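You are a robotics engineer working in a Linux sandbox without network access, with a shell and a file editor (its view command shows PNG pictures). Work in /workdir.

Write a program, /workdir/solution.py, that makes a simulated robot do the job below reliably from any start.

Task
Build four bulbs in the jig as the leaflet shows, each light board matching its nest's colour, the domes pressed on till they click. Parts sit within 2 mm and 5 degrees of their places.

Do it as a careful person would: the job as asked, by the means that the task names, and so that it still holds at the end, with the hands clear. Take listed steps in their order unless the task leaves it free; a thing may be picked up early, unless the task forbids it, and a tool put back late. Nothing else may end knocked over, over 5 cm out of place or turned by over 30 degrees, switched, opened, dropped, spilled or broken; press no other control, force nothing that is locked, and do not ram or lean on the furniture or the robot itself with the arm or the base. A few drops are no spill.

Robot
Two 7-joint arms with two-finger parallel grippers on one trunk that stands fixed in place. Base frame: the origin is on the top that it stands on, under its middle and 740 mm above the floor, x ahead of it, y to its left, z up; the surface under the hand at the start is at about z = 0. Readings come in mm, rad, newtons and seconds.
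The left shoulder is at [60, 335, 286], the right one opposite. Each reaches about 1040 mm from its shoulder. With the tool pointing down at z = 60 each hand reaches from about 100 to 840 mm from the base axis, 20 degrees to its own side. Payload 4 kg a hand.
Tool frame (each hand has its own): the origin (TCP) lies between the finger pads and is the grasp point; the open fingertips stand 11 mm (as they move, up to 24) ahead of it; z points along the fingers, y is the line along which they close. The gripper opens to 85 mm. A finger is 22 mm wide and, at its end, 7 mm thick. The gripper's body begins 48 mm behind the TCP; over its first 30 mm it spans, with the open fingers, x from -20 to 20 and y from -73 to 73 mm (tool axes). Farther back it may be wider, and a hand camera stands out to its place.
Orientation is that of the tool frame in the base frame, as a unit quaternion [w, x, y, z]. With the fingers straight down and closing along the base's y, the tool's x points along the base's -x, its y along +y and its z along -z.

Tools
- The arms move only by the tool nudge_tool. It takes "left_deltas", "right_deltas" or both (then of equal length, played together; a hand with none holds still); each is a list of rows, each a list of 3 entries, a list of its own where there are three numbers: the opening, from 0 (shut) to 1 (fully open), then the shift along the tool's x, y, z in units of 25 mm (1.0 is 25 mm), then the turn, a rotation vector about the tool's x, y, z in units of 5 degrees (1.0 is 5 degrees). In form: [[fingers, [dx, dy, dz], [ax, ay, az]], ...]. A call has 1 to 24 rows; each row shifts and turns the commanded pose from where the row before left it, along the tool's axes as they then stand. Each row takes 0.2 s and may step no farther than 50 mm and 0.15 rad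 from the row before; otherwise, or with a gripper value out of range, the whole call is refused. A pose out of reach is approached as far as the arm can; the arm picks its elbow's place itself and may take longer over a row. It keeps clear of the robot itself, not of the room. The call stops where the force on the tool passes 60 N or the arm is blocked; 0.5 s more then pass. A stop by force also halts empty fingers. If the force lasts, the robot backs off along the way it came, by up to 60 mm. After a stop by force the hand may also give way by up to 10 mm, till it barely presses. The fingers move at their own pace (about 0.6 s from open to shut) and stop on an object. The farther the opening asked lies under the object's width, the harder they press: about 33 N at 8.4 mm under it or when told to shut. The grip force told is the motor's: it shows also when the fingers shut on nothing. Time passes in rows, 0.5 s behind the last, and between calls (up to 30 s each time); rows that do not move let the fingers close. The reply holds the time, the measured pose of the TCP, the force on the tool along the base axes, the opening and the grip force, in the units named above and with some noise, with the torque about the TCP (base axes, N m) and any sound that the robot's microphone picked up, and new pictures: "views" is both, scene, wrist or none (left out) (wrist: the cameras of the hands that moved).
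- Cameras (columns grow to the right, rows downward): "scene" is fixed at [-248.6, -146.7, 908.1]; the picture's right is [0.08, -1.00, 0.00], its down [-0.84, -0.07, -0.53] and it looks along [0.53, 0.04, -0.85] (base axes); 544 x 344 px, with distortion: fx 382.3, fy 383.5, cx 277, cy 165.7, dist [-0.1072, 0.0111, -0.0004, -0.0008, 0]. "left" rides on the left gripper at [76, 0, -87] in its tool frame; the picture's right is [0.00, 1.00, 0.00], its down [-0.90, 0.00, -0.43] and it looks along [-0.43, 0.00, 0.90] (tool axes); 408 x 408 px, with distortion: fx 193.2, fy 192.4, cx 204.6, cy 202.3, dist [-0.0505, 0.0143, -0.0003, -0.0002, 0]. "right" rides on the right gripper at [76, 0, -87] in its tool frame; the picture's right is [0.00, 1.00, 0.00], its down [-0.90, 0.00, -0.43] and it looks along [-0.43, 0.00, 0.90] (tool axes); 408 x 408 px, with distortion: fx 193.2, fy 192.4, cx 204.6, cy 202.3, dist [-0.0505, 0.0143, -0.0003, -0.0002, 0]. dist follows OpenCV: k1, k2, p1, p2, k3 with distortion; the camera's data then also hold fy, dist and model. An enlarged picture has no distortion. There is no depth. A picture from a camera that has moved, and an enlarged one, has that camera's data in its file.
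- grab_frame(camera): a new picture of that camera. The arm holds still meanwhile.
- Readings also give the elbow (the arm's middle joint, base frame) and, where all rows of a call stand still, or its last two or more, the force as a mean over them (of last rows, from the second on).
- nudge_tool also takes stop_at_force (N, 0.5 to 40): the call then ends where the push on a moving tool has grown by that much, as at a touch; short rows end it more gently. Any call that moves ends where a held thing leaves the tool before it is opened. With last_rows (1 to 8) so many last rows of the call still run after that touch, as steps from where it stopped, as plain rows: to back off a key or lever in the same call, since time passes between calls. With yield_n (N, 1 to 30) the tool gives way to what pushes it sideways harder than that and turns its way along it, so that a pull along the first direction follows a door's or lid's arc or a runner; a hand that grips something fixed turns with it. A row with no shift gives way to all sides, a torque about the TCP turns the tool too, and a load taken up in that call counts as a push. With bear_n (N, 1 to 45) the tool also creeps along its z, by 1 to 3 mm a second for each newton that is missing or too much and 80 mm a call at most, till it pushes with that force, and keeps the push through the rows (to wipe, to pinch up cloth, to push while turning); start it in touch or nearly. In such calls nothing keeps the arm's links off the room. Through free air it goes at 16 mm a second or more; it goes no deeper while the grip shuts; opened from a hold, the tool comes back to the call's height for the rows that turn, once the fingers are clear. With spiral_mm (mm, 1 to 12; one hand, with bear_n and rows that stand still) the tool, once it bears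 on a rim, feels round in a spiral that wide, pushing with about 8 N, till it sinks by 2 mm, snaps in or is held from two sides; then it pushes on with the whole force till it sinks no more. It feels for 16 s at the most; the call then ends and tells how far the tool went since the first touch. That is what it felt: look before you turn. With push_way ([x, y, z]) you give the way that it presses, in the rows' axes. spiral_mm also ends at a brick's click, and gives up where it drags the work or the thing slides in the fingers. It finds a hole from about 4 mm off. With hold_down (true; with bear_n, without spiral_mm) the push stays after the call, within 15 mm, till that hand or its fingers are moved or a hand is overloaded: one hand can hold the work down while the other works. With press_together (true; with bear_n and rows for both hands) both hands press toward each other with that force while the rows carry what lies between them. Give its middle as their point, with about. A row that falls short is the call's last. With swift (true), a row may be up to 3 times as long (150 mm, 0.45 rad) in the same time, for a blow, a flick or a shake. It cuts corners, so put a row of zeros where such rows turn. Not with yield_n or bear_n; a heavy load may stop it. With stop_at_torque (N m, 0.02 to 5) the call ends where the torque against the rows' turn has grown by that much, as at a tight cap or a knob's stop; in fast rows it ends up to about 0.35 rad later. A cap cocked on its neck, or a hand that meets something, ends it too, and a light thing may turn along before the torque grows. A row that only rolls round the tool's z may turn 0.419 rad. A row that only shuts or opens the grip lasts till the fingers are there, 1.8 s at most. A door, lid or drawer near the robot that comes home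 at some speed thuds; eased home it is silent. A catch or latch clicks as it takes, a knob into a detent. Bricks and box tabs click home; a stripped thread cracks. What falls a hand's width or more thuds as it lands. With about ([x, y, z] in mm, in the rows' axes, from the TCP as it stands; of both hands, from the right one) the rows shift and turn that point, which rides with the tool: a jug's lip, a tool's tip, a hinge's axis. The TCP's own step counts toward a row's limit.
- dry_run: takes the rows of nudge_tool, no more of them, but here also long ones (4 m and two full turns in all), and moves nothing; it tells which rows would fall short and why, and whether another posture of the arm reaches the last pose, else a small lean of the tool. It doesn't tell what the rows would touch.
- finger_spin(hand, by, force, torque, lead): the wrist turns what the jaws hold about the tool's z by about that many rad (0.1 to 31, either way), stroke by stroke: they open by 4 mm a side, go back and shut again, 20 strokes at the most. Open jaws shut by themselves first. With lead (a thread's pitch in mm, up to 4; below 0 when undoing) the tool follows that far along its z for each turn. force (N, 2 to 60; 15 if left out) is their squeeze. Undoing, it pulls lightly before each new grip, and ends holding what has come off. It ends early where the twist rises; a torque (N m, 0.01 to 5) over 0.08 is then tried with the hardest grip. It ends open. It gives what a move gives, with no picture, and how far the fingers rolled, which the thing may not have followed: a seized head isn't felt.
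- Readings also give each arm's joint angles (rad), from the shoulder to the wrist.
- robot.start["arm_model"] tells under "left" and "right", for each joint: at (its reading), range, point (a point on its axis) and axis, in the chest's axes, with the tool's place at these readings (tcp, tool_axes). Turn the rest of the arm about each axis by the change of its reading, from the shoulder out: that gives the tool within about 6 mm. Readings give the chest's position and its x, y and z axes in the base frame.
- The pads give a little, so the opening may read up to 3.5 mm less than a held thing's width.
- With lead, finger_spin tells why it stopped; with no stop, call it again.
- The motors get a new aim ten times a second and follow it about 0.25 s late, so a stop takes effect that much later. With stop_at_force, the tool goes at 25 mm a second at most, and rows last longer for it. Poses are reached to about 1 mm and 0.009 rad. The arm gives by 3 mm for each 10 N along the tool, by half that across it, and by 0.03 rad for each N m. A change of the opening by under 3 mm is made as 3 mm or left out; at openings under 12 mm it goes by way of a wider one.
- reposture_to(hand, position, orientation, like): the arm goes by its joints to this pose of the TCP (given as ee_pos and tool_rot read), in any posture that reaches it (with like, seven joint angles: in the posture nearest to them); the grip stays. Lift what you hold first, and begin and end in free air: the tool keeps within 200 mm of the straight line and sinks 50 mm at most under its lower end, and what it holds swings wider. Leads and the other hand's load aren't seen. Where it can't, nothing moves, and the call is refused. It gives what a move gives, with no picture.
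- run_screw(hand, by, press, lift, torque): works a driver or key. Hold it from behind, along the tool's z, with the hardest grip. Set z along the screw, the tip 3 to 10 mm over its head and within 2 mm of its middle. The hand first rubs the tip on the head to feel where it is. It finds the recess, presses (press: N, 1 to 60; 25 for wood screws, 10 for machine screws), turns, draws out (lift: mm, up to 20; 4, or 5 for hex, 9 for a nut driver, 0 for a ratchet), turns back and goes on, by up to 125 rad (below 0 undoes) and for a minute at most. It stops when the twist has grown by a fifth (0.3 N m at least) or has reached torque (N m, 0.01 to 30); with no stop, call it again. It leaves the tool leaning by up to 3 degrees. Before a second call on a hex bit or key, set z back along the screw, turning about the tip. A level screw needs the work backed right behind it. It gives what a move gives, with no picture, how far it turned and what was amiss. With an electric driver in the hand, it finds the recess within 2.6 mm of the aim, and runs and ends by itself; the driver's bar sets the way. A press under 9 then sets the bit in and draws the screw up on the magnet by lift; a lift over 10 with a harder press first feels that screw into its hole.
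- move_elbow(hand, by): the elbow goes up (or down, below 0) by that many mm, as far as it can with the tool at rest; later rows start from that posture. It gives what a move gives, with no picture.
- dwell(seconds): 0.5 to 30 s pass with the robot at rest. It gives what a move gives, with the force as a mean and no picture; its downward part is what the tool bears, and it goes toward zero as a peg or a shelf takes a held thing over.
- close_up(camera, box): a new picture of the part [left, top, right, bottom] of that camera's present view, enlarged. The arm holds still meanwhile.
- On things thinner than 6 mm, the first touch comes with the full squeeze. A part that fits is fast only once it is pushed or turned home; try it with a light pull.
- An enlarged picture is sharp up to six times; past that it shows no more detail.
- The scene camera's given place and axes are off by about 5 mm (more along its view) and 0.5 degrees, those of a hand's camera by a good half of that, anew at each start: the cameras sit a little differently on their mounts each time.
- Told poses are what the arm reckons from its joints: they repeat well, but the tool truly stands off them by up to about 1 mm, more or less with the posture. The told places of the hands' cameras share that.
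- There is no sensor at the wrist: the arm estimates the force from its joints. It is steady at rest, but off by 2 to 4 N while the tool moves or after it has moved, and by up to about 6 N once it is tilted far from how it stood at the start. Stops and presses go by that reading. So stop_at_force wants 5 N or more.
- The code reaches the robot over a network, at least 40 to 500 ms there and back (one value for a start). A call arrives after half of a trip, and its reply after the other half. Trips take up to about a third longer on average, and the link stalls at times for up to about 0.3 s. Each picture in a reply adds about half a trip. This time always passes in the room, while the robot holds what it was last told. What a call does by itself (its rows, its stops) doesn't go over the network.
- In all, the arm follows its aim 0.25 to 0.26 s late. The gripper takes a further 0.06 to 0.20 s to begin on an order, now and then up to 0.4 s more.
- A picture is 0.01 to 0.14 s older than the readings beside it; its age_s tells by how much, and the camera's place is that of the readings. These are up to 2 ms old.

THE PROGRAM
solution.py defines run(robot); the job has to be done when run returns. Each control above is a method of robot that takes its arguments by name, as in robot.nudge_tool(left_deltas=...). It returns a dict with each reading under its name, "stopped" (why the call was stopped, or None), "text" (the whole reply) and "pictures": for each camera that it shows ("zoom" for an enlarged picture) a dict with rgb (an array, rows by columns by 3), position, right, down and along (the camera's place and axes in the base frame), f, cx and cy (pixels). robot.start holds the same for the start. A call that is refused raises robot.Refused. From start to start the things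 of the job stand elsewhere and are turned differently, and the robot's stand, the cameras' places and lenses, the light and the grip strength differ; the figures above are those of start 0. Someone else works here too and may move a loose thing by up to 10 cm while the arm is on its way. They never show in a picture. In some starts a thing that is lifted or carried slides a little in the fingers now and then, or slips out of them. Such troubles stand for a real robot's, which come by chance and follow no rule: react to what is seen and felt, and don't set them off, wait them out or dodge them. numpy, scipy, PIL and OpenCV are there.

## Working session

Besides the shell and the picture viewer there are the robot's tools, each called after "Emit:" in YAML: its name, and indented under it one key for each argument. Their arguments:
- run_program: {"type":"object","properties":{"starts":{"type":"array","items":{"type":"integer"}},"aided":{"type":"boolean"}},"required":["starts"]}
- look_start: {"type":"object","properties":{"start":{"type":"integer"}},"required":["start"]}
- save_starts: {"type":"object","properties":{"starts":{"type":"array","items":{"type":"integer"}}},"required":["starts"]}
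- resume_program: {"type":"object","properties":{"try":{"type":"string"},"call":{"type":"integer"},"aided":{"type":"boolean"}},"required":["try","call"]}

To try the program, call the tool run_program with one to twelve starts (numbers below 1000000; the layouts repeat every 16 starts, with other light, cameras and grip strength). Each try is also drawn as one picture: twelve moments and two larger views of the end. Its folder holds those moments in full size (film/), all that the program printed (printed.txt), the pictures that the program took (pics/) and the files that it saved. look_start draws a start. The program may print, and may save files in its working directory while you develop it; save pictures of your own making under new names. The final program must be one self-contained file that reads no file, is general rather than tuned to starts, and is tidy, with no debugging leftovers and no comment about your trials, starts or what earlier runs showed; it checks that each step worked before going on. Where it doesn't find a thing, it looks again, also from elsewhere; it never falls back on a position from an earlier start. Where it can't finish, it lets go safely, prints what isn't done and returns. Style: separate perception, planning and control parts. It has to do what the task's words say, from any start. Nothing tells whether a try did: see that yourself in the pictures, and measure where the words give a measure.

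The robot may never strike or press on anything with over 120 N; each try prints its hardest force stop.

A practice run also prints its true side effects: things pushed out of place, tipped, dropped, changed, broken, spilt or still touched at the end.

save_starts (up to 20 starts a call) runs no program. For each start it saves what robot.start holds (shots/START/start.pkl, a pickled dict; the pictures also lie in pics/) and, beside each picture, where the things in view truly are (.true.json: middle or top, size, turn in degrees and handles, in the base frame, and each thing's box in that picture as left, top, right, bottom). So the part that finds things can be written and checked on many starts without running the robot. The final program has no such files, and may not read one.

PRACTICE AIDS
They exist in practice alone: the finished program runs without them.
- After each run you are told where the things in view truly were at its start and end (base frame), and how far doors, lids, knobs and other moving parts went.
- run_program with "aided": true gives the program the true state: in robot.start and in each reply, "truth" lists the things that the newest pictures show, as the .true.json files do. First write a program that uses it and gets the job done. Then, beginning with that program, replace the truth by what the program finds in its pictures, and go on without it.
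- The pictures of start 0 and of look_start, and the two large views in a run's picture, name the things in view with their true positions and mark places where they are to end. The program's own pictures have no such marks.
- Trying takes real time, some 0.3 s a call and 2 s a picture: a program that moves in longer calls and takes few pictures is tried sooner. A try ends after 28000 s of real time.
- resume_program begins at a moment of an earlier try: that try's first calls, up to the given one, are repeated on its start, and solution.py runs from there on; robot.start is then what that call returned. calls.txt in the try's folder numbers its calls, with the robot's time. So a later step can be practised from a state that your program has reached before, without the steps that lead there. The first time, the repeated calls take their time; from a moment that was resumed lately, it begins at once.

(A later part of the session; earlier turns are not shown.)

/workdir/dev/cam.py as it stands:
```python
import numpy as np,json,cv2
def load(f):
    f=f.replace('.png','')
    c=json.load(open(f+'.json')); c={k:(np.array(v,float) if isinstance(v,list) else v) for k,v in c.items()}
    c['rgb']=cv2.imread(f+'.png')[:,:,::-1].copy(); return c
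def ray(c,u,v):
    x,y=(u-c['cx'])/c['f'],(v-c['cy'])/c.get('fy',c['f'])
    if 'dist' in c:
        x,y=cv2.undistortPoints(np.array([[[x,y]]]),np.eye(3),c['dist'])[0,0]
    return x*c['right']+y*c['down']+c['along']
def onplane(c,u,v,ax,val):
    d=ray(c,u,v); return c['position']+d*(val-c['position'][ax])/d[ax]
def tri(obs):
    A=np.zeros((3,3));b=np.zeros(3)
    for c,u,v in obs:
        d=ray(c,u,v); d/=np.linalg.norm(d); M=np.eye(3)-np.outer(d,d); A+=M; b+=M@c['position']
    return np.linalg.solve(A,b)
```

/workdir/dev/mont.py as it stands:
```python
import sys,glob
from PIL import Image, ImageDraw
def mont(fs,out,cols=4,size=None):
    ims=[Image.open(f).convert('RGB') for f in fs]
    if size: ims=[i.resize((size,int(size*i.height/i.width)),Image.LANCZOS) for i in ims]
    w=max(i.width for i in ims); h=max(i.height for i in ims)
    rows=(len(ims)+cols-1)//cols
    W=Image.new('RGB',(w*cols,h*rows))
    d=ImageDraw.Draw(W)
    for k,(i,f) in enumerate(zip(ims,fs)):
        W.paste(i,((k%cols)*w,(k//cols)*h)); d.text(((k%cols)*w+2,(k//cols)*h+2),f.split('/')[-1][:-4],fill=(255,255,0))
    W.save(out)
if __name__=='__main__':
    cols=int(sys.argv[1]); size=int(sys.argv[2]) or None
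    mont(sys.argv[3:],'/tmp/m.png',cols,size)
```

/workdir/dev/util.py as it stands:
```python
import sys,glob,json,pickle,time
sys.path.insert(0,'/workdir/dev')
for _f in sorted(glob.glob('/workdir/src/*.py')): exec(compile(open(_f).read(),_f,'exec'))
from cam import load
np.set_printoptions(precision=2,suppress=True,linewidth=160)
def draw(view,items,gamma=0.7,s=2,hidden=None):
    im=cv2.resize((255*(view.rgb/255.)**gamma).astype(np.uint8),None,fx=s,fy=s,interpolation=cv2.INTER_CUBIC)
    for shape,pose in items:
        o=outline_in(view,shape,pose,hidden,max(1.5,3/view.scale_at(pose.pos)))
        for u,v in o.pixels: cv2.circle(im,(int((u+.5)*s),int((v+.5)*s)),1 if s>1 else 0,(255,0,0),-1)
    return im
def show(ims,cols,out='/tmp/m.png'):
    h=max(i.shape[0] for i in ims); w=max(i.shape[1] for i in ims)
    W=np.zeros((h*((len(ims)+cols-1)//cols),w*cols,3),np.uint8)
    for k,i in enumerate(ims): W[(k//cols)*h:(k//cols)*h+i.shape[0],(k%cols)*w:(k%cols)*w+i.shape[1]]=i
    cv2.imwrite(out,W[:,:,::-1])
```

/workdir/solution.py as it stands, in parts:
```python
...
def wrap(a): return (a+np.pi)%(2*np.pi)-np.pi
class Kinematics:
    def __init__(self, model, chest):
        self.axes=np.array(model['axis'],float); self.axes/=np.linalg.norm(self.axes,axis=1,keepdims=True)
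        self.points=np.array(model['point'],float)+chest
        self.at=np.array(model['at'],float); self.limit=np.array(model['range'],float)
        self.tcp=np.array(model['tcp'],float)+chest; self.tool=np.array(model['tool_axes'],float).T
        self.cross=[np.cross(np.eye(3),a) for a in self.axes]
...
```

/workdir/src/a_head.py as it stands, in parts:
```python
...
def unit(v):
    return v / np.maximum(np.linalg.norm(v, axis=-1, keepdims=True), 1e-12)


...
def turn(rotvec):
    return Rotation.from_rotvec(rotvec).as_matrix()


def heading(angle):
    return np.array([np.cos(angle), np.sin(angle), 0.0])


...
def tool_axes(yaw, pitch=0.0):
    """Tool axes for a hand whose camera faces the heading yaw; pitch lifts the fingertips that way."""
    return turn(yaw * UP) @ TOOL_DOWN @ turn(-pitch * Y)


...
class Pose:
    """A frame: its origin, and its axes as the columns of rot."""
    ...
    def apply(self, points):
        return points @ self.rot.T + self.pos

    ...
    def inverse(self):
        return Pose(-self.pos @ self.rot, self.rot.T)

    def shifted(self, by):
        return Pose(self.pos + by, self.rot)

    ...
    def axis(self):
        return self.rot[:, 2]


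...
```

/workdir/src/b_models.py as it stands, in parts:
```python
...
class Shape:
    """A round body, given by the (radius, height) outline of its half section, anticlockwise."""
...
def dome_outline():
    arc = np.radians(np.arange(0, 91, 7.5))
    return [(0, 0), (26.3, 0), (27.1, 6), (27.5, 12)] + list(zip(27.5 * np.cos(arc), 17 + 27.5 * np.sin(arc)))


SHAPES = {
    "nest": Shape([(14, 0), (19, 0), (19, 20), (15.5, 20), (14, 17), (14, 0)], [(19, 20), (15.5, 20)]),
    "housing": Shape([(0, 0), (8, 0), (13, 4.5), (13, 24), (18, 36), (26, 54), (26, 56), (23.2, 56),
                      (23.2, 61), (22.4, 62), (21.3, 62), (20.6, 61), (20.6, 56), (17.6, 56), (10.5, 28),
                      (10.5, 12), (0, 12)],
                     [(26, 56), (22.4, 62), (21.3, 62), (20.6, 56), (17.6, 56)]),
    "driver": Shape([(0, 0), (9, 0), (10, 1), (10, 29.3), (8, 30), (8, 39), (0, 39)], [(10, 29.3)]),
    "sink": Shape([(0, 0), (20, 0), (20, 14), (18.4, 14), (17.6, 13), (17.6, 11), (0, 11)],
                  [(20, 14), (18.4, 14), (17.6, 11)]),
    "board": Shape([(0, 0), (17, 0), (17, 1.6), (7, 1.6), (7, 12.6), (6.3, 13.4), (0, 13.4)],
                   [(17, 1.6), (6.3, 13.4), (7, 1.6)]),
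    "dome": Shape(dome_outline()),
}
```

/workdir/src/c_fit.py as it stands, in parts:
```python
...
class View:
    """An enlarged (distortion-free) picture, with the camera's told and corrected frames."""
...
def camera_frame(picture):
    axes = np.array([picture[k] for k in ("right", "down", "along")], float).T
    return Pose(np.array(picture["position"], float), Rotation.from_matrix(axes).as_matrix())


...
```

View /tmp/m.png

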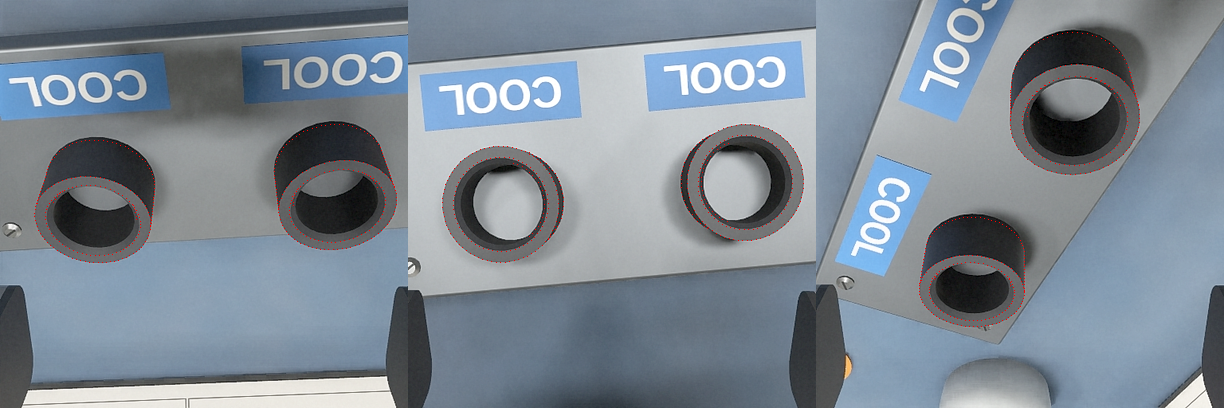

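```bash
cd /workdir
python3 - <<'EOF'
s=open('/workdir/src/b_models.py').read()
i=s.index('SHAPES = {')
s=s[:i]+'''SHAPES = {
    "nest": Shape([(13.5, 0), (19, 0), (19, 22), (15, 22), (13.5, 20), (13.5, 0)],
                  [(19, 22), (15, 22), (13.5, 20)]),
    "housing": Shape([(0, 0), (8, 0), (13, 6), (13, 24), (18, 36), (26, 54), (26, 56), (23.1, 56),
                      (23.1, 61.2), (22.4, 62), (21.3, 62), (20.5, 61.2), (20.5, 56), (17.5, 56),
                      (10.5, 26), (10.5, 12), (0, 12)],
                     [(26, 56), (22.4, 62), (21.3, 62), (20.5, 56), (17.5, 56)]),
    "driver": Shape([(0, 0), (9, 0), (10, 1), (10, 29.3), (8, 30), (8, 39), (0, 39)], [(10, 29.3)]),
    "sink": Shape([(0, 0), (20, 0), (20, 14), (18.5, 14), (17.5, 12.6), (17.5, 11), (0, 11)],
                  [(20, 14), (18.5, 14), (17.5, 11)]),
    "board": Shape([(0, 0), (17, 0), (17, 1.6), (7, 1.6), (7, 12.6), (6.3, 13.4), (0, 13.4)],
                   [(17, 1.6), (6.3, 13.4), (7, 1.6)]),
    "dome": Shape(dome_outline()),
}

NEST_FLOOR, NEST_PITCH = 10.0, 80.0
LEAFLET_WIDTH, LEAFLET_TOP, LEAFLET_DEPTH = 415.0, (149.0, 257.0), 180.0
FINGER_HALF_WIDTH, FULL_OPENING = 11.0, 85.0


def fingertip_reach(opening):
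    """How far the fingertips stand ahead of the TCP."""
    return 24.0 - 57.0 + np.sqrt(57.0 ** 2 - (opening / 2 - 5.8) ** 2)


@dataclass(eq=False)
class Part:
    kind: str
    pose: Pose
    colour: str = None

    @property
    def middle(self):
        return self.pose.apply(SHAPES[self.kind].height / 2 * UP)

    @property
    def upright(self):
        return self.pose.axis[2] > np.cos(np.radians(12))


@dataclass(eq=False)
class Nest:
    pose: Pose
    colour: str
    holds: dict = field(default_factory=dict)


@dataclass
class Bench:
    """What is known of the bench. The y axes of wall and leaflet point into them."""
    wall: Pose = None
    leaflet: Pose = None
    clutter: np.ndarray = None
    nests: list = field(default_factory=list)
    parts: list = field(default_factory=list)


'''
open('/workdir/src/b_models.py','w').write(s)
EOF
cat > src/f_kin.py <<'EOF'
# ======================================================================================
# Planning: kinematics and clearances
# ======================================================================================

WRIST_TO_TCP = 310.0


class Kinematics:
    """One arm's joints, for many postures at a time."""

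    def __init__(self, model, chest):
        self.axes = unit(np.array(model["axis"], float))
        self.points = np.array(model["point"], float) + chest
        self.at = np.array(model["at"], float)
        self.limits = np.array(model["range"], float)
        self.tool = Pose(np.array(model["tcp"], float) + chest, np.array(model["tool_axes"], float).T)
        self.skews = [np.cross(np.eye(3), axis) for axis in self.axes]
        self.sense = np.sign(self.axes[0, 2])

    def forward(self, joints):
        """TCP places, tool axes, and a point and the direction of each joint's axis."""
        joints = np.atleast_2d(joints)
        rot, shift = np.tile(np.eye(3), (len(joints), 1, 1)), np.zeros((len(joints), 3))
        points, axes = np.empty((2, len(joints), 7, 3))
        for i, (skew, point) in enumerate(zip(self.skews, self.points)):
            points[:, i], axes[:, i] = rot @ point + shift, rot @ self.axes[i]
            angle = (joints[:, i] - self.at[i])[:, None, None]
            rot = rot @ (np.eye(3) + np.sin(angle) * skew + (1 - np.cos(angle)) * (skew @ skew))
            shift = points[:, i] - rot @ point
        return rot @ self.tool.pos + shift, rot @ self.tool.rot, points, axes

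    def pose(self, joints):
        pos, rot, _, _ = self.forward(joints)
        return Pose(pos[0], Rotation.from_matrix(rot[0]).as_matrix())

    def step(self, joints, pos, rot, free=np.ones(7)):
        """The least joint motion toward the tool poses, as the arm itself makes it; and the miss."""
        now, axes_now, points, axes = self.forward(joints)
        jacobian = np.concatenate([np.cross(axes, now[:, None] - points) / 1000, axes], 2) * free[:, None]
        twist = Rotation.from_matrix(rot @ axes_now.transpose(0, 2, 1)).as_rotvec()
        error = np.concatenate([(pos - now) / 1000, twist], 1)
        square = jacobian.transpose(0, 2, 1) @ jacobian + 1e-5 * np.eye(6)
        change = (jacobian @ np.linalg.solve(square, error[..., None]))[..., 0]
        change /= np.maximum(1, np.abs(change).max(1, keepdims=True) / 0.4)
        return joints + change, np.linalg.norm(error, axis=1)

    def solve(self, pos, rot, swivel):
        """Elbow-up postures with the third joint at swivel, and which of them reach their poses."""
        reach = pos - WRIST_TO_TCP * rot[:, :, 2] - self.points[0]
        joints = np.tile([0, 0.5, 0, 1.7, 0, 0.94, 0], (len(pos), 1))
        joints[:, 0] = self.sense * np.arctan2(reach[:, 1], reach[:, 0])
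        seed = self.forward(joints)[1]
        joints[:, 6] = self.sense * (np.arctan2(rot[:, 1, 1], rot[:, 0, 1])
                                     - np.arctan2(seed[:, 1, 1], seed[:, 0, 1]))
        for i in range(15):
            joints[:, 2] = swivel * min(1, i / 7)
            joints, miss = self.step(joints, pos, rot, np.array([1, 1, 0, 1, 1, 1, 1.0]))
        joints = wrap(joints)
        return joints, (miss < 1e-3) & self.allows(joints)

    def follow(self, joints, start, end, rot):
        """The postures after straight tool moves, and which of them stay within the joints' ranges."""
        fine = np.ones(len(joints), bool)
        for share in (0.2, 0.4, 0.6, 0.8, 1, 1, 1):
            joints, miss = self.step(joints, start + share * (end - start), rot)
            fine &= self.allows(joints)
        return joints, fine & (miss < 1e-3)

    def allows(self, joints):
        margin = np.array([0.1, 0.1, 0.1, 0.05, 0.1, 0.08, 0.12])
        within = (joints > self.limits[:, 0] + margin) & (joints < self.limits[:, 1] - margin)
        return within.all(1) & (joints[:, 3] > 0.35)

    def links(self, joints):
        """Spheres (x, y, z, radius) round the upper arm and the forearm."""
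        points = self.forward(joints)[2]
        shoulder, elbow, wrist = points[:, 1], points[:, 3], points[:, 5]
        chain = [(shoulder + s * (elbow - shoulder), r) for s, r in zip(np.linspace(0, 1, 8), UPPER_ARM_RADII)]
        chain += [(elbow + s * (wrist - elbow), 52) for s in np.linspace(0, 1, 7)[1:]]
        return np.stack([np.column_stack([p, np.full(len(p), r)]) for p, r in chain], 1)

    def column(self):
        return np.array([[*self.points[0, :2], z, 54] for z in range(20, 290, 45)])


UPPER_ARM_RADII = (62, 58, 52, 50, 50, 52, 58, 60)


def finger_spheres(opening):
    """Points and spheres (x, y, z, radius) that outline the fingers, in the tool frame."""
    half, tip = opening / 2, fingertip_reach(opening)
    finger = [(x, half + y, tip - back, 0) for x in (-11, 0, 11)
              for y, back in ((0, 0), (7, 0), (0, 12), (8, 12), (0, 24), (10, 24))]
    knuckle = np.array([half + 18, tip - 50])
    hinge = np.array([55, -66 - opening / 5])
    for x in (-6, 6):
        finger += [(x, half + 9, tip - 35, 9), (x, *knuckle, 13), (x, *(knuckle + hinge) / 2, 14), (x, *hinge, 16)]
    finger = np.array(finger, float)
    return np.vstack([finger, finger * [1, -1, 1, 1]])


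HAND_SPHERES = np.array(
    [(0, y, -69, 22) for y in (-22, 0, 22)] + [(0, 0, -112, 41), (0, 0, -148, 42)]
    + [(0, 0, z, 47) for z in (-185, -225, -265)] + [(81, 0, -94, 23), (52, 0, -110, 12), (-46, 0, -97, 25)]
    + [(58, y, -150, 21) for y in (-28, 0, 28)], float)


def part_spheres(kind, pose):
    """Points round a part's widest rims."""
    shape = SHAPES[kind]
    phi = np.linspace(0, 2 * np.pi, 8, endpoint=False)
    rims = shape.outline[cv2.convexHull(shape.outline.astype(np.float32), returnPoints=False)[:, 0]]
    points = np.array([r * heading(a) + z * UP for r, z in rims[::1 + len(rims) // 8] for a in phi])
    return np.column_stack([pose.apply(points), np.zeros(len(points))])


def place_spheres(spheres, pos, rot):
    centres = np.einsum("nij,sj->nsi", rot, spheres[:, :3]) + pos[:, None]
    return np.concatenate([centres, np.broadcast_to(spheres[:, 3:], centres.shape[:2] + (1,))], 2)


def to_box(points, low, high):
    beyond = np.maximum(np.array(low) - points, points - np.array(high))
    return np.linalg.norm(np.maximum(beyond, 0), axis=-1) + np.minimum(beyond.max(-1), 0)


def to_cylinder(points, radius, bottom, top):
    section = np.stack([np.hypot(points[..., 0], points[..., 1]), points[..., 2]], -1)
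    return to_box(section, (-radius, bottom), (radius, top))


def to_rod(points, start, end, radius):
    start, along = np.array(start, float), np.subtract(end, start)
    share = np.clip((points - start) @ along / (along @ along), 0, 1)
    return np.linalg.norm(points - start - share[..., None] * along, axis=-1) - radius


def to_trunk(points):
    """Distance to the robot's trunk: a foot, a bracket, a leaning mast and its head."""
    return np.minimum.reduce([
        to_cylinder(points, 52, -50, 47), to_cylinder(points, 42, 0, 90),
        to_box(points, (-116, -29, 82), (80, 29, 110)),
        to_rod(points, (0, 0, 107), (-112, 0, 830), 21), to_rod(points, (-108, -40, 840), (-108, 40, 840), 80)])


def to_leaflet(points):
    back, top = LEAFLET_TOP
    front = points[..., 1:] @ unit(np.array([-top, back]))
    bounds = to_box(points, (-LEAFLET_WIDTH / 2, -5, -50), (LEAFLET_WIDTH / 2, LEAFLET_DEPTH, top + 5))
    return np.maximum(front, bounds)


def to_part(points, kind, pose):
    local = pose.local(points)
    if kind == "housing":
        return np.minimum(to_cylinder(local, 26, 36, 62), to_cylinder(local, 17, 0, 36))
    if kind == "dome":
        return np.maximum(to_rod(local, (0, 0, 0), (0, 0, 17), 27.5), -local[..., 2])
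    return to_cylinder(local, SHAPES[kind].radius, 0, SHAPES[kind].height + (kind == "driver"))


def least_gap(spheres, distances):
    return (distances - spheres[..., 3]).min(-1)


def gap_between(spheres, others):
    others = np.broadcast_to(others, spheres.shape[:1] + others.shape[-2:])
    apart = np.linalg.norm(spheres[:, :, None, :3] - others[:, None, :, :3], axis=-1)
    return least_gap(spheres, (apart - others[:, None, :, 3]).min(-1))


EOF
cat > src/h_arm.py <<'EOF'
# ======================================================================================
# Control: one arm, its gripper and its camera
# ======================================================================================

class Setback(Exception):
    """A step didn't work; the job goes on with another try."""


class Arm:
    """Moves one arm, and keeps the pose that it was told to take (aim) beside the measured one."""
    ROW_SHIFT, ROW_TURN, ROWS = 45.0, 0.13, 24

    def __init__(self, robot, side, readings):
        self.robot, self.side, self.readings = robot, side, readings
        self.kinematics = Kinematics(robot.start["arm_model"][side], np.array(readings["chest position"], float))
        self.aim = self.pose
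        self.opening = FULL_OPENING
        self.lens = robot.start["pictures"][side]
        self.mount = self.pose.inverse() @ camera_frame(self.lens)
        self.correction = None
        self.rest = self.rest_posture()

    def reading(self, name):
        return np.array(self.readings[f"{self.side}_{name}"], float)

    @property
    def pose(self):
        return Pose(self.reading("ee_pos"), Rotation.from_quat(np.roll(self.reading("tool_rot"), -1)).as_matrix())

    @property
    def joints(self):
        return self.reading("joint angles")

    @property
    def width(self):
        return float(self.reading("width"))

    def rest_posture(self):
        """Upper arm upright and the hand high up, toward where it is now."""
        reach = self.pose.pos - self.kinematics.points[0]
        bearing = self.kinematics.sense * np.arctan2(reach[1], reach[0])
        return np.array([bearing, 0, 0, 0.7, 0, 1.85, np.clip(self.joints[6], -1.6, 1.6)])

    def call(self, control, **arguments):
        try:
            reply = getattr(self.robot, control)(**arguments)
        except self.robot.Refused as refusal:
            raise Setback(f"{control} was refused: {refusal}") from refusal
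        self.readings.update(reply)
        return reply

    def rows_to(self, targets, step):
        rows, pose = [], self.aim
        for target in targets:
            shift = target.pos - pose.pos
            twist = Rotation.from_matrix(pose.rot.T @ target.rot).as_rotvec()
            count = max(1, int(np.ceil(max(np.linalg.norm(shift) / step, np.linalg.norm(twist) / self.ROW_TURN))))
            for i in range(count):
                along = shift @ pose.rot @ turn(twist * i / count) / count
                rows.append([self.opening / FULL_OPENING, (along / 25).tolist(),
                             (np.degrees(twist) / count / 5).tolist()])
            pose = target
        return rows

    def glide(self, *targets, step=ROW_SHIFT, **options):
        """Moves the tool in straight lines; returns the last reply."""
        rows = self.rows_to(targets, step)
        for first in range(0, len(rows), self.ROWS):
            reply = self.call("nudge_tool", **{f"{self.side}_deltas": rows[first:first + self.ROWS]}, **options)
            if reply["stopped"]:
                self.aim = self.pose
                return reply
        self.aim = targets[-1]
        return reply

    def swing(self, joints, pose=None):
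        """Goes by the joints to a posture; pose is the exact tool pose wanted there."""
        pose = pose or self.kinematics.pose(joints)
        reply = self.call("reposture_to", hand=self.side, position=pose.pos.tolist(), like=joints.tolist(),
                          orientation=np.roll(Rotation.from_matrix(pose.rot).as_quat(), 1).tolist())
        arrived = not reply["stopped"] and np.linalg.norm(self.pose.pos - pose.pos) < 6
        self.aim = pose if arrived else self.pose
        if not arrived:
            raise Setback(f"the {self.side} arm didn't arrive: {reply['stopped']}")

    def set_opening(self, opening):
        self.opening = float(np.clip(opening, 0, FULL_OPENING))
        return self.glide(self.aim)

    def picture(self, box):
        reply = self.call("close_up", camera=self.side, box=[int(round(v)) for v in box])
        return View(reply["pictures"]["zoom"], self.correction)

    def look_at(self, point, half):
        """An enlarged picture of what lies within half mm of point."""
        local = (self.pose @ self.mount).local(point)
        size = self.lens["rgb"].shape[0]
        pixel = self.lens["f"] * local[:2] / local[2] + [self.lens["cx"], self.lens["cy"]]
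        half = np.clip(self.lens["f"] * half / local[2], size / 12, size / 2)
        pixel = np.clip(pixel, half, size - half)
        return self.picture([*(pixel - half), *(pixel + half)])


EOF
cat > dev/build.sh <<'EOF'
#!/bin/bash
# usage: build.sh [extra files]  -> solution.py
cd /workdir; cat src/*.py "$@" | python3 -c "import sys; sys.stdout.write(sys.stdin.read().rstrip()+'\n')" > solution.py; python3 -m py_compile solution.py && wc -l solution.py
EOF
chmod +x dev/build.sh
cat > dev/x_survey.py <<'EOF'
def run(robot):
    rd=dict(robot.start)
    L,R=Arm(robot,'left',rd),Arm(robot,'right',rd)
    def sw(a,q,p=None):
        t=rd['clock']; q0=a.joints
        try: a.swing(q,p)
        except Setback as e: print('FAIL',e)
        print(a.side,np.round(a.joints-q,2),round(rd['clock']-t,1),np.abs(q-q0).max().round(2))
    for a in (L,R):
        a.glide(a.aim.shifted(60*UP))
    via=L.rest.copy(); via[0]=L.joints[0]; via[2]=-(L.rest[0]-via[0])
    print(L.kinematics.pose(via).pos,L.kinematics.pose(L.rest).pos)
    sw(L,L.rest)
    def go(p,yaw,pitch=0):
        pose=Pose(np.array(p,float),tool_axes(np.radians(yaw),np.radians(pitch)))
        q,ok=R.kinematics.solve(pose.pos[None],pose.rot[None],0.0)
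        if not ok[0]: print('noik',p,q)
        sw(R,q[0],pose)
    for p in [(450,-250,330),(630,-380,330),(240,-110,330),(170,130,330)]:
        go(p,135)
        R.picture([0,0,228,228]); R.picture([180,0,408,228])
    for p,yaw,pitch in [((390,-170,150),135,0),((400,-190,170),225,0),((390,-170,150),315,0),((400,-190,170),75,10)]:
        go(p,yaw,pitch)
        R.look_at(np.array([410,-160,30.]),110)
EOF
dev/build.sh dev/x_survey.py; python3 - <<'EOF'
import pickle
for s in range(16):
    e=pickle.load(open(f'/workdir/shots/{s}/start.pkl','rb')); print(s,e['left_ee_pos'],e['left_joint angles'],e['right_ee_pos'],e['right_joint angles'])
EOF
```

```text
657 solution.py
0 [433.8, 152.3, 276.7] [-0.049, 0.358, -0.679, 1.607, 0.234, 1.258, 2.471] [462.2, -287.1, 292.8] [-0.737, 0.67, -1.485, 1.59, 0.67, 1.504, 2.361]
1 [456.4, 59.7, 281.5] [0.377, 0.454, -0.346, 1.384, 0.155, 1.328, 2.416] [495.5, -399.3, 337.7] [0.602, 0.499, 1.26, 1.412, -0.475, 1.564, -2.522]
2 [433.9, 151.7, 295.9] [-0.002, 0.33, -0.609, 1.564, 0.192, 1.311, 2.51] [416.2, -196.6, 322.4] [-0.4, 0.312, -1.009, 1.592, 0.267, 1.386, 2.505]
3 [543.1, 20.5, 351.6] [0.515, 0.682, -0.143, 0.742, 0.091, 1.723, 2.527] [464.4, -421.5, 272.5] [0.553, 0.433, 1.134, 1.66, -0.407, 1.309, -2.487]
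4 [443.7, 121.8, 257.2] [0.084, 0.414, -0.595, 1.58, 0.243, 1.222, 2.419] [505.6, -287.7, 270.1] [-0.552, 0.576, -1.066, 1.506, 0.51, 1.361, 2.587]
5 [428.8, 166.0, 349.5] [-0.087, 0.284, -0.682, 1.454, 0.178, 1.466, 2.546] [409.1, -211.1, 348.3] [-0.527, 0.297, -1.131, 1.553, 0.271, 1.461, 2.525]
6 [455.5, 61.3, 273.5] [0.374, 0.456, -0.344, 1.407, 0.154, 1.304, 2.416] [350.2, -297.9, 351.9] [1.908, -0.553, 1.133, 1.784, 0.497, 1.607, 2.323]
7 [456.1, 59.0, 265.3] [0.33, 0.478, -0.426, 1.415, 0.199, 1.292, 2.374] [433.4, -328.1, 314.8] [-0.937, 0.627, -1.595, 1.627, 0.627, 1.539, 2.454]
8 [429.1, 165.2, 277.3] [-0.08, 0.33, -0.672, 1.637, 0.215, 1.25, 2.51] [474.3, -265.5, 266.8] [-0.641, 0.667, -1.367, 1.602, 0.66, 1.417, 2.349]
9 [422.5, 180.7, 301.3] [-0.152, 0.288, -0.709, 1.614, 0.192, 1.311, 2.557] [425.9, -172.8, 299.8] [-0.185, 0.325, -0.796, 1.599, 0.237, 1.318, 2.499]
10 [367.8, 79.8, 328.8] [0.424, 0.227, -0.325, 1.541, 0.073, 1.384, 2.386] [533.8, -427.7, 269.3] [0.429, 0.62, 1.119, 1.429, -0.557, 1.435, -2.452]
11 [454.4, 70.9, 284.5] [0.283, 0.45, -0.463, 1.401, 0.201, 1.335, 2.389] [408.3, -211.9, 342.5] [-0.501, 0.278, -1.073, 1.571, 0.246, 1.438, 2.553]
12 [536.5, 84.9, 301.9] [0.208, 0.616, -0.538, 1.098, 0.305, 1.503, 2.461] [496.5, -352.6, 275.9] [0.688, 0.504, 1.159, 1.578, -0.469, 1.368, -2.621]
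13 [372.0, -56.1, 333.9] [0.937, 0.447, 0.084, 1.192, -0.038, 1.503, 2.281] [420.6, -575.1, 281.6] [-0.304, 0.337, 0.412, 1.553, -0.138, 1.279, -2.407]
14 [543.0, -24.5, 285.9] [0.588, 0.745, -0.108, 0.829, 0.073, 1.567, 2.475] [425.5, -561.8, 273.2] [-0.201, 0.344, 0.511, 1.587, -0.175, 1.257, -2.402]
15 [366.0, 86.8, 345.2] [0.396, 0.209, -0.342, 1.513, 0.07, 1.431, 2.4] [373.9, -268.1, 354.7] [2.077, -0.529, 1.265, 1.712, 0.503, 1.599, 2.3]
```

Emit:
run_program:
  starts: [6,3]

```text
start 6: the program ran to its end; ended at 51 s after 23 calls; force stops 0; side effects: none; picture: runs/007_start6/film.png
truly, at the start (base frame, mm): bulb housing middle [228.0, -158.0, 31.0], turned 143.0 degrees; lamp driver middle [152.0, -15.0, 20.0], turned 37.0 degrees; heat sink middle [482.0, -139.0, 7.0], turned -79.0 degrees; orange light board middle [758.0, -327.0, 7.0], turned 148.0 degrees; bulb housing middle [322.0, 20.0, 18.0], turned 150.0 degrees; lamp driver middle [248.0, -49.0, 20.0], turned -102.0 degrees; heat sink middle [290.0, -228.0, 7.0], turned 50.0 degrees; orange light board middle [535.0, -187.0, 7.0], turned 46.0 degrees; bulb housing middle [80.0, 151.0, 31.0], turned 144.0 degrees; lamp driver middle [391.0, 206.0, 20.0], turned 71.0 degrees; heat sink middle [276.0, -416.0, 7.0], turned -26.0 degrees; blue light board middle [702.0, -248.0, 7.0], turned -138.0 degrees; bulb housing middle [385.0, -222.0, 31.0], turned 19.0 degrees; lamp driver middle [439.0, -267.0, 20.0], turned 34.0 degrees; heat sink middle [448.0, -365.0, 7.0], turned -115.0 degrees; blue light board middle [619.0, -476.0, 7.0], turned -172.0 degrees
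truly, at the end (base frame, mm): bulb housing middle [228.0, -158.0, 31.0], turned 143.0 degrees; lamp driver middle [152.0, -15.0, 20.0], turned 37.0 degrees; heat sink middle [482.0, -139.0, 7.0], turned -79.0 degrees; orange light board middle [758.0, -327.0, 7.0], turned 148.0 degrees; bulb housing middle [322.0, 20.0, 18.0], turned 150.0 degrees; lamp driver middle [248.0, -49.0, 20.0], turned -102.0 degrees; heat sink middle [290.0, -228.0, 7.0], turned 50.0 degrees; orange light board middle [535.0, -187.0, 7.0], turned 46.0 degrees; bulb housing middle [80.0, 151.0, 31.0], turned 144.0 degrees; lamp driver middle [391.0, 206.0, 20.0], turned 71.0 degrees; heat sink middle [276.0, -416.0, 7.0], turned -26.0 degrees; blue light board middle [702.0, -248.0, 7.0], turned -138.0 degrees; bulb housing middle [385.0, -222.0, 31.0], turned 19.0 degrees; lamp driver middle [439.0, -267.0, 20.0], turned 34.0 degrees; heat sink middle [448.0, -365.0, 7.0], turned -115.0 degrees; blue light board middle [619.0, -476.0, 7.0], turned -172.0 degrees
[367.08270674 119.46716637 690.20692182] [369.370178   118.255682   690.20490047]
left [-0.11  0.   -0.12 -0.01  0.01  0.   -0.01] 3.1 0.83
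right [ 0.01 -0.    0.01 -0.   -0.    0.   -0.  ] 10.4 3.35
right [-0.    0.   -0.01 -0.    0.    0.   -0.  ] 2.9 0.7
right [-0.14  0.   -0.13 -0.   -0.01  0.    0.01] 3.9 1.0
right [-0.01  0.   -0.01 -0.    0.    0.   -0.01] 2.5 0.59
right [ 0.02  0.    0.03  0.   -0.01 -0.    0.01] 3.6 0.89
right [-0.01  0.   -0.02  0.    0.01 -0.   -0.02] 5.6 1.62
right [ 0.02 -0.    0.02  0.   -0.01 -0.    0.01] 5.4 1.53
right [ 0.05 -0.    0.06 -0.   -0.02  0.    0.02] 11.9 3.84

start 3: the program ran to its end; ended at 58 s after 23 calls; force stops 0; side effects: none; picture: runs/007_start3/film.png
truly, at the start (base frame, mm): bulb housing middle [314.0, 14.0, 31.0], turned 151.0 degrees; lamp driver middle [136.0, -94.0, 20.0], turned 119.0 degrees; heat sink middle [391.0, -331.0, 7.0], turned 141.0 degrees; orange light board middle [449.0, -109.0, 7.0], turned 155.0 degrees; bulb housing middle [105.0, 10.0, 31.0], turned -51.0 degrees; lamp driver middle [305.0, -203.0, 20.0], turned 164.0 degrees; heat sink middle [579.0, -268.0, 7.0], turned -26.0 degrees; orange light board middle [211.0, -276.0, 7.0], turned -73.0 degrees; bulb housing middle [225.0, -164.0, 31.0], turned 163.0 degrees; lamp driver middle [339.0, -247.0, 20.0], turned 170.0 degrees; heat sink middle [147.0, -231.0, 7.0], turned 165.0 degrees; blue light board middle [553.0, -351.0, 7.0], turned 148.0 degrees; bulb housing middle [32.0, 114.0, 31.0], turned -28.0 degrees; lamp driver middle [317.0, -140.0, 20.0], turned 78.0 degrees; heat sink middle [520.0, -300.0, 7.0], turned 57.0 degrees; blue light board middle [706.0, -452.0, 7.0], turned 53.0 degrees
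truly, at the end (base frame, mm): bulb housing middle [314.0, 14.0, 31.0], turned 151.0 degrees; lamp driver middle [136.0, -94.0, 20.0], turned 119.0 degrees; heat sink middle [391.0, -331.0, 7.0], turned 141.0 degrees; orange light board middle [449.0, -109.0, 7.0], turned 155.0 degrees; bulb housing middle [105.0, 10.0, 31.0], turned -51.0 degrees; lamp driver middle [305.0, -203.0, 20.0], turned 164.0 degrees; heat sink middle [579.0, -268.0, 7.0], turned -26.0 degrees; orange light board middle [211.0, -276.0, 7.0], turned -73.0 degrees; bulb housing middle [225.0, -164.0, 31.0], turned 163.0 degrees; lamp driver middle [339.0, -247.0, 20.0], turned 170.0 degrees; heat sink middle [147.0, -231.0, 7.0], turned 165.0 degrees; blue light board middle [553.0, -351.0, 7.0], turned 148.0 degrees; bulb housing middle [32.0, 114.0, 31.0], turned -28.0 degrees; lamp driver middle [317.0, -140.0, 20.0], turned 78.0 degrees; heat sink middle [520.0, -300.0, 7.0], turned 57.0 degrees; blue light board middle [706.0, -452.0, 7.0], turned 53.0 degrees
[374.76830333 126.6294557  690.07323843] [375.07451179 126.4430645  690.07371436]
left [-0.07  0.   -0.06 -0.01 -0.    0.   -0.  ] 3.8 0.94
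right [ 0.04  0.    0.05 -0.   -0.01  0.    0.01] 5.5 1.56
right [ 0.01  0.01  0.02 -0.01 -0.01  0.01  0.  ] 4.5 0.7
right [-0.16  0.   -0.16 -0.   -0.01  0.    0.  ] 5.5 1.0
right [-0.01  0.   -0.02 -0.    0.01  0.01 -0.01] 3.9 0.62
right [ 0.02 -0.    0.02  0.   -0.    0.    0.01] 5.3 0.89
right [-0.03  0.   -0.04  0.    0.02 -0.01 -0.02] 6.9 1.62
right [ 0.01 -0.    0.01  0.   -0.   -0.    0.  ] 6.3 1.53
right [ 0.01 -0.    0.02  0.   -0.02 -0.    0.02] 13.0 3.84
```

```bash
cd /workdir; d=$(ls -d runs/*start6 | tail -1); cat $d/printed.txt;  python3 dev/mont.py 4 0 $d/pics/*zoom.png
```

```text
[367.08270674 119.46716637 690.20692182] [369.370178   118.255682   690.20490047]
left [-0.11  0.   -0.12 -0.01  0.01  0.   -0.01] 3.1 0.83
right [ 0.01 -0.    0.01 -0.   -0.    0.   -0.  ] 10.4 3.35
right [-0.    0.   -0.01 -0.    0.    0.   -0.  ] 2.9 0.7
right [-0.14  0.   -0.13 -0.   -0.01  0.    0.01] 3.9 1.0
right [-0.01  0.   -0.01 -0.    0.    0.   -0.01] 2.5 0.59
right [ 0.02  0.    0.03  0.   -0.01 -0.    0.01] 3.6 0.89
right [-0.01  0.   -0.02  0.    0.01 -0.   -0.02] 5.6 1.62
right [ 0.02 -0.    0.02  0.   -0.01 -0.    0.01] 5.4 1.53
right [ 0.05 -0.    0.06 -0.   -0.02  0.    0.02] 11.9 3.84
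```

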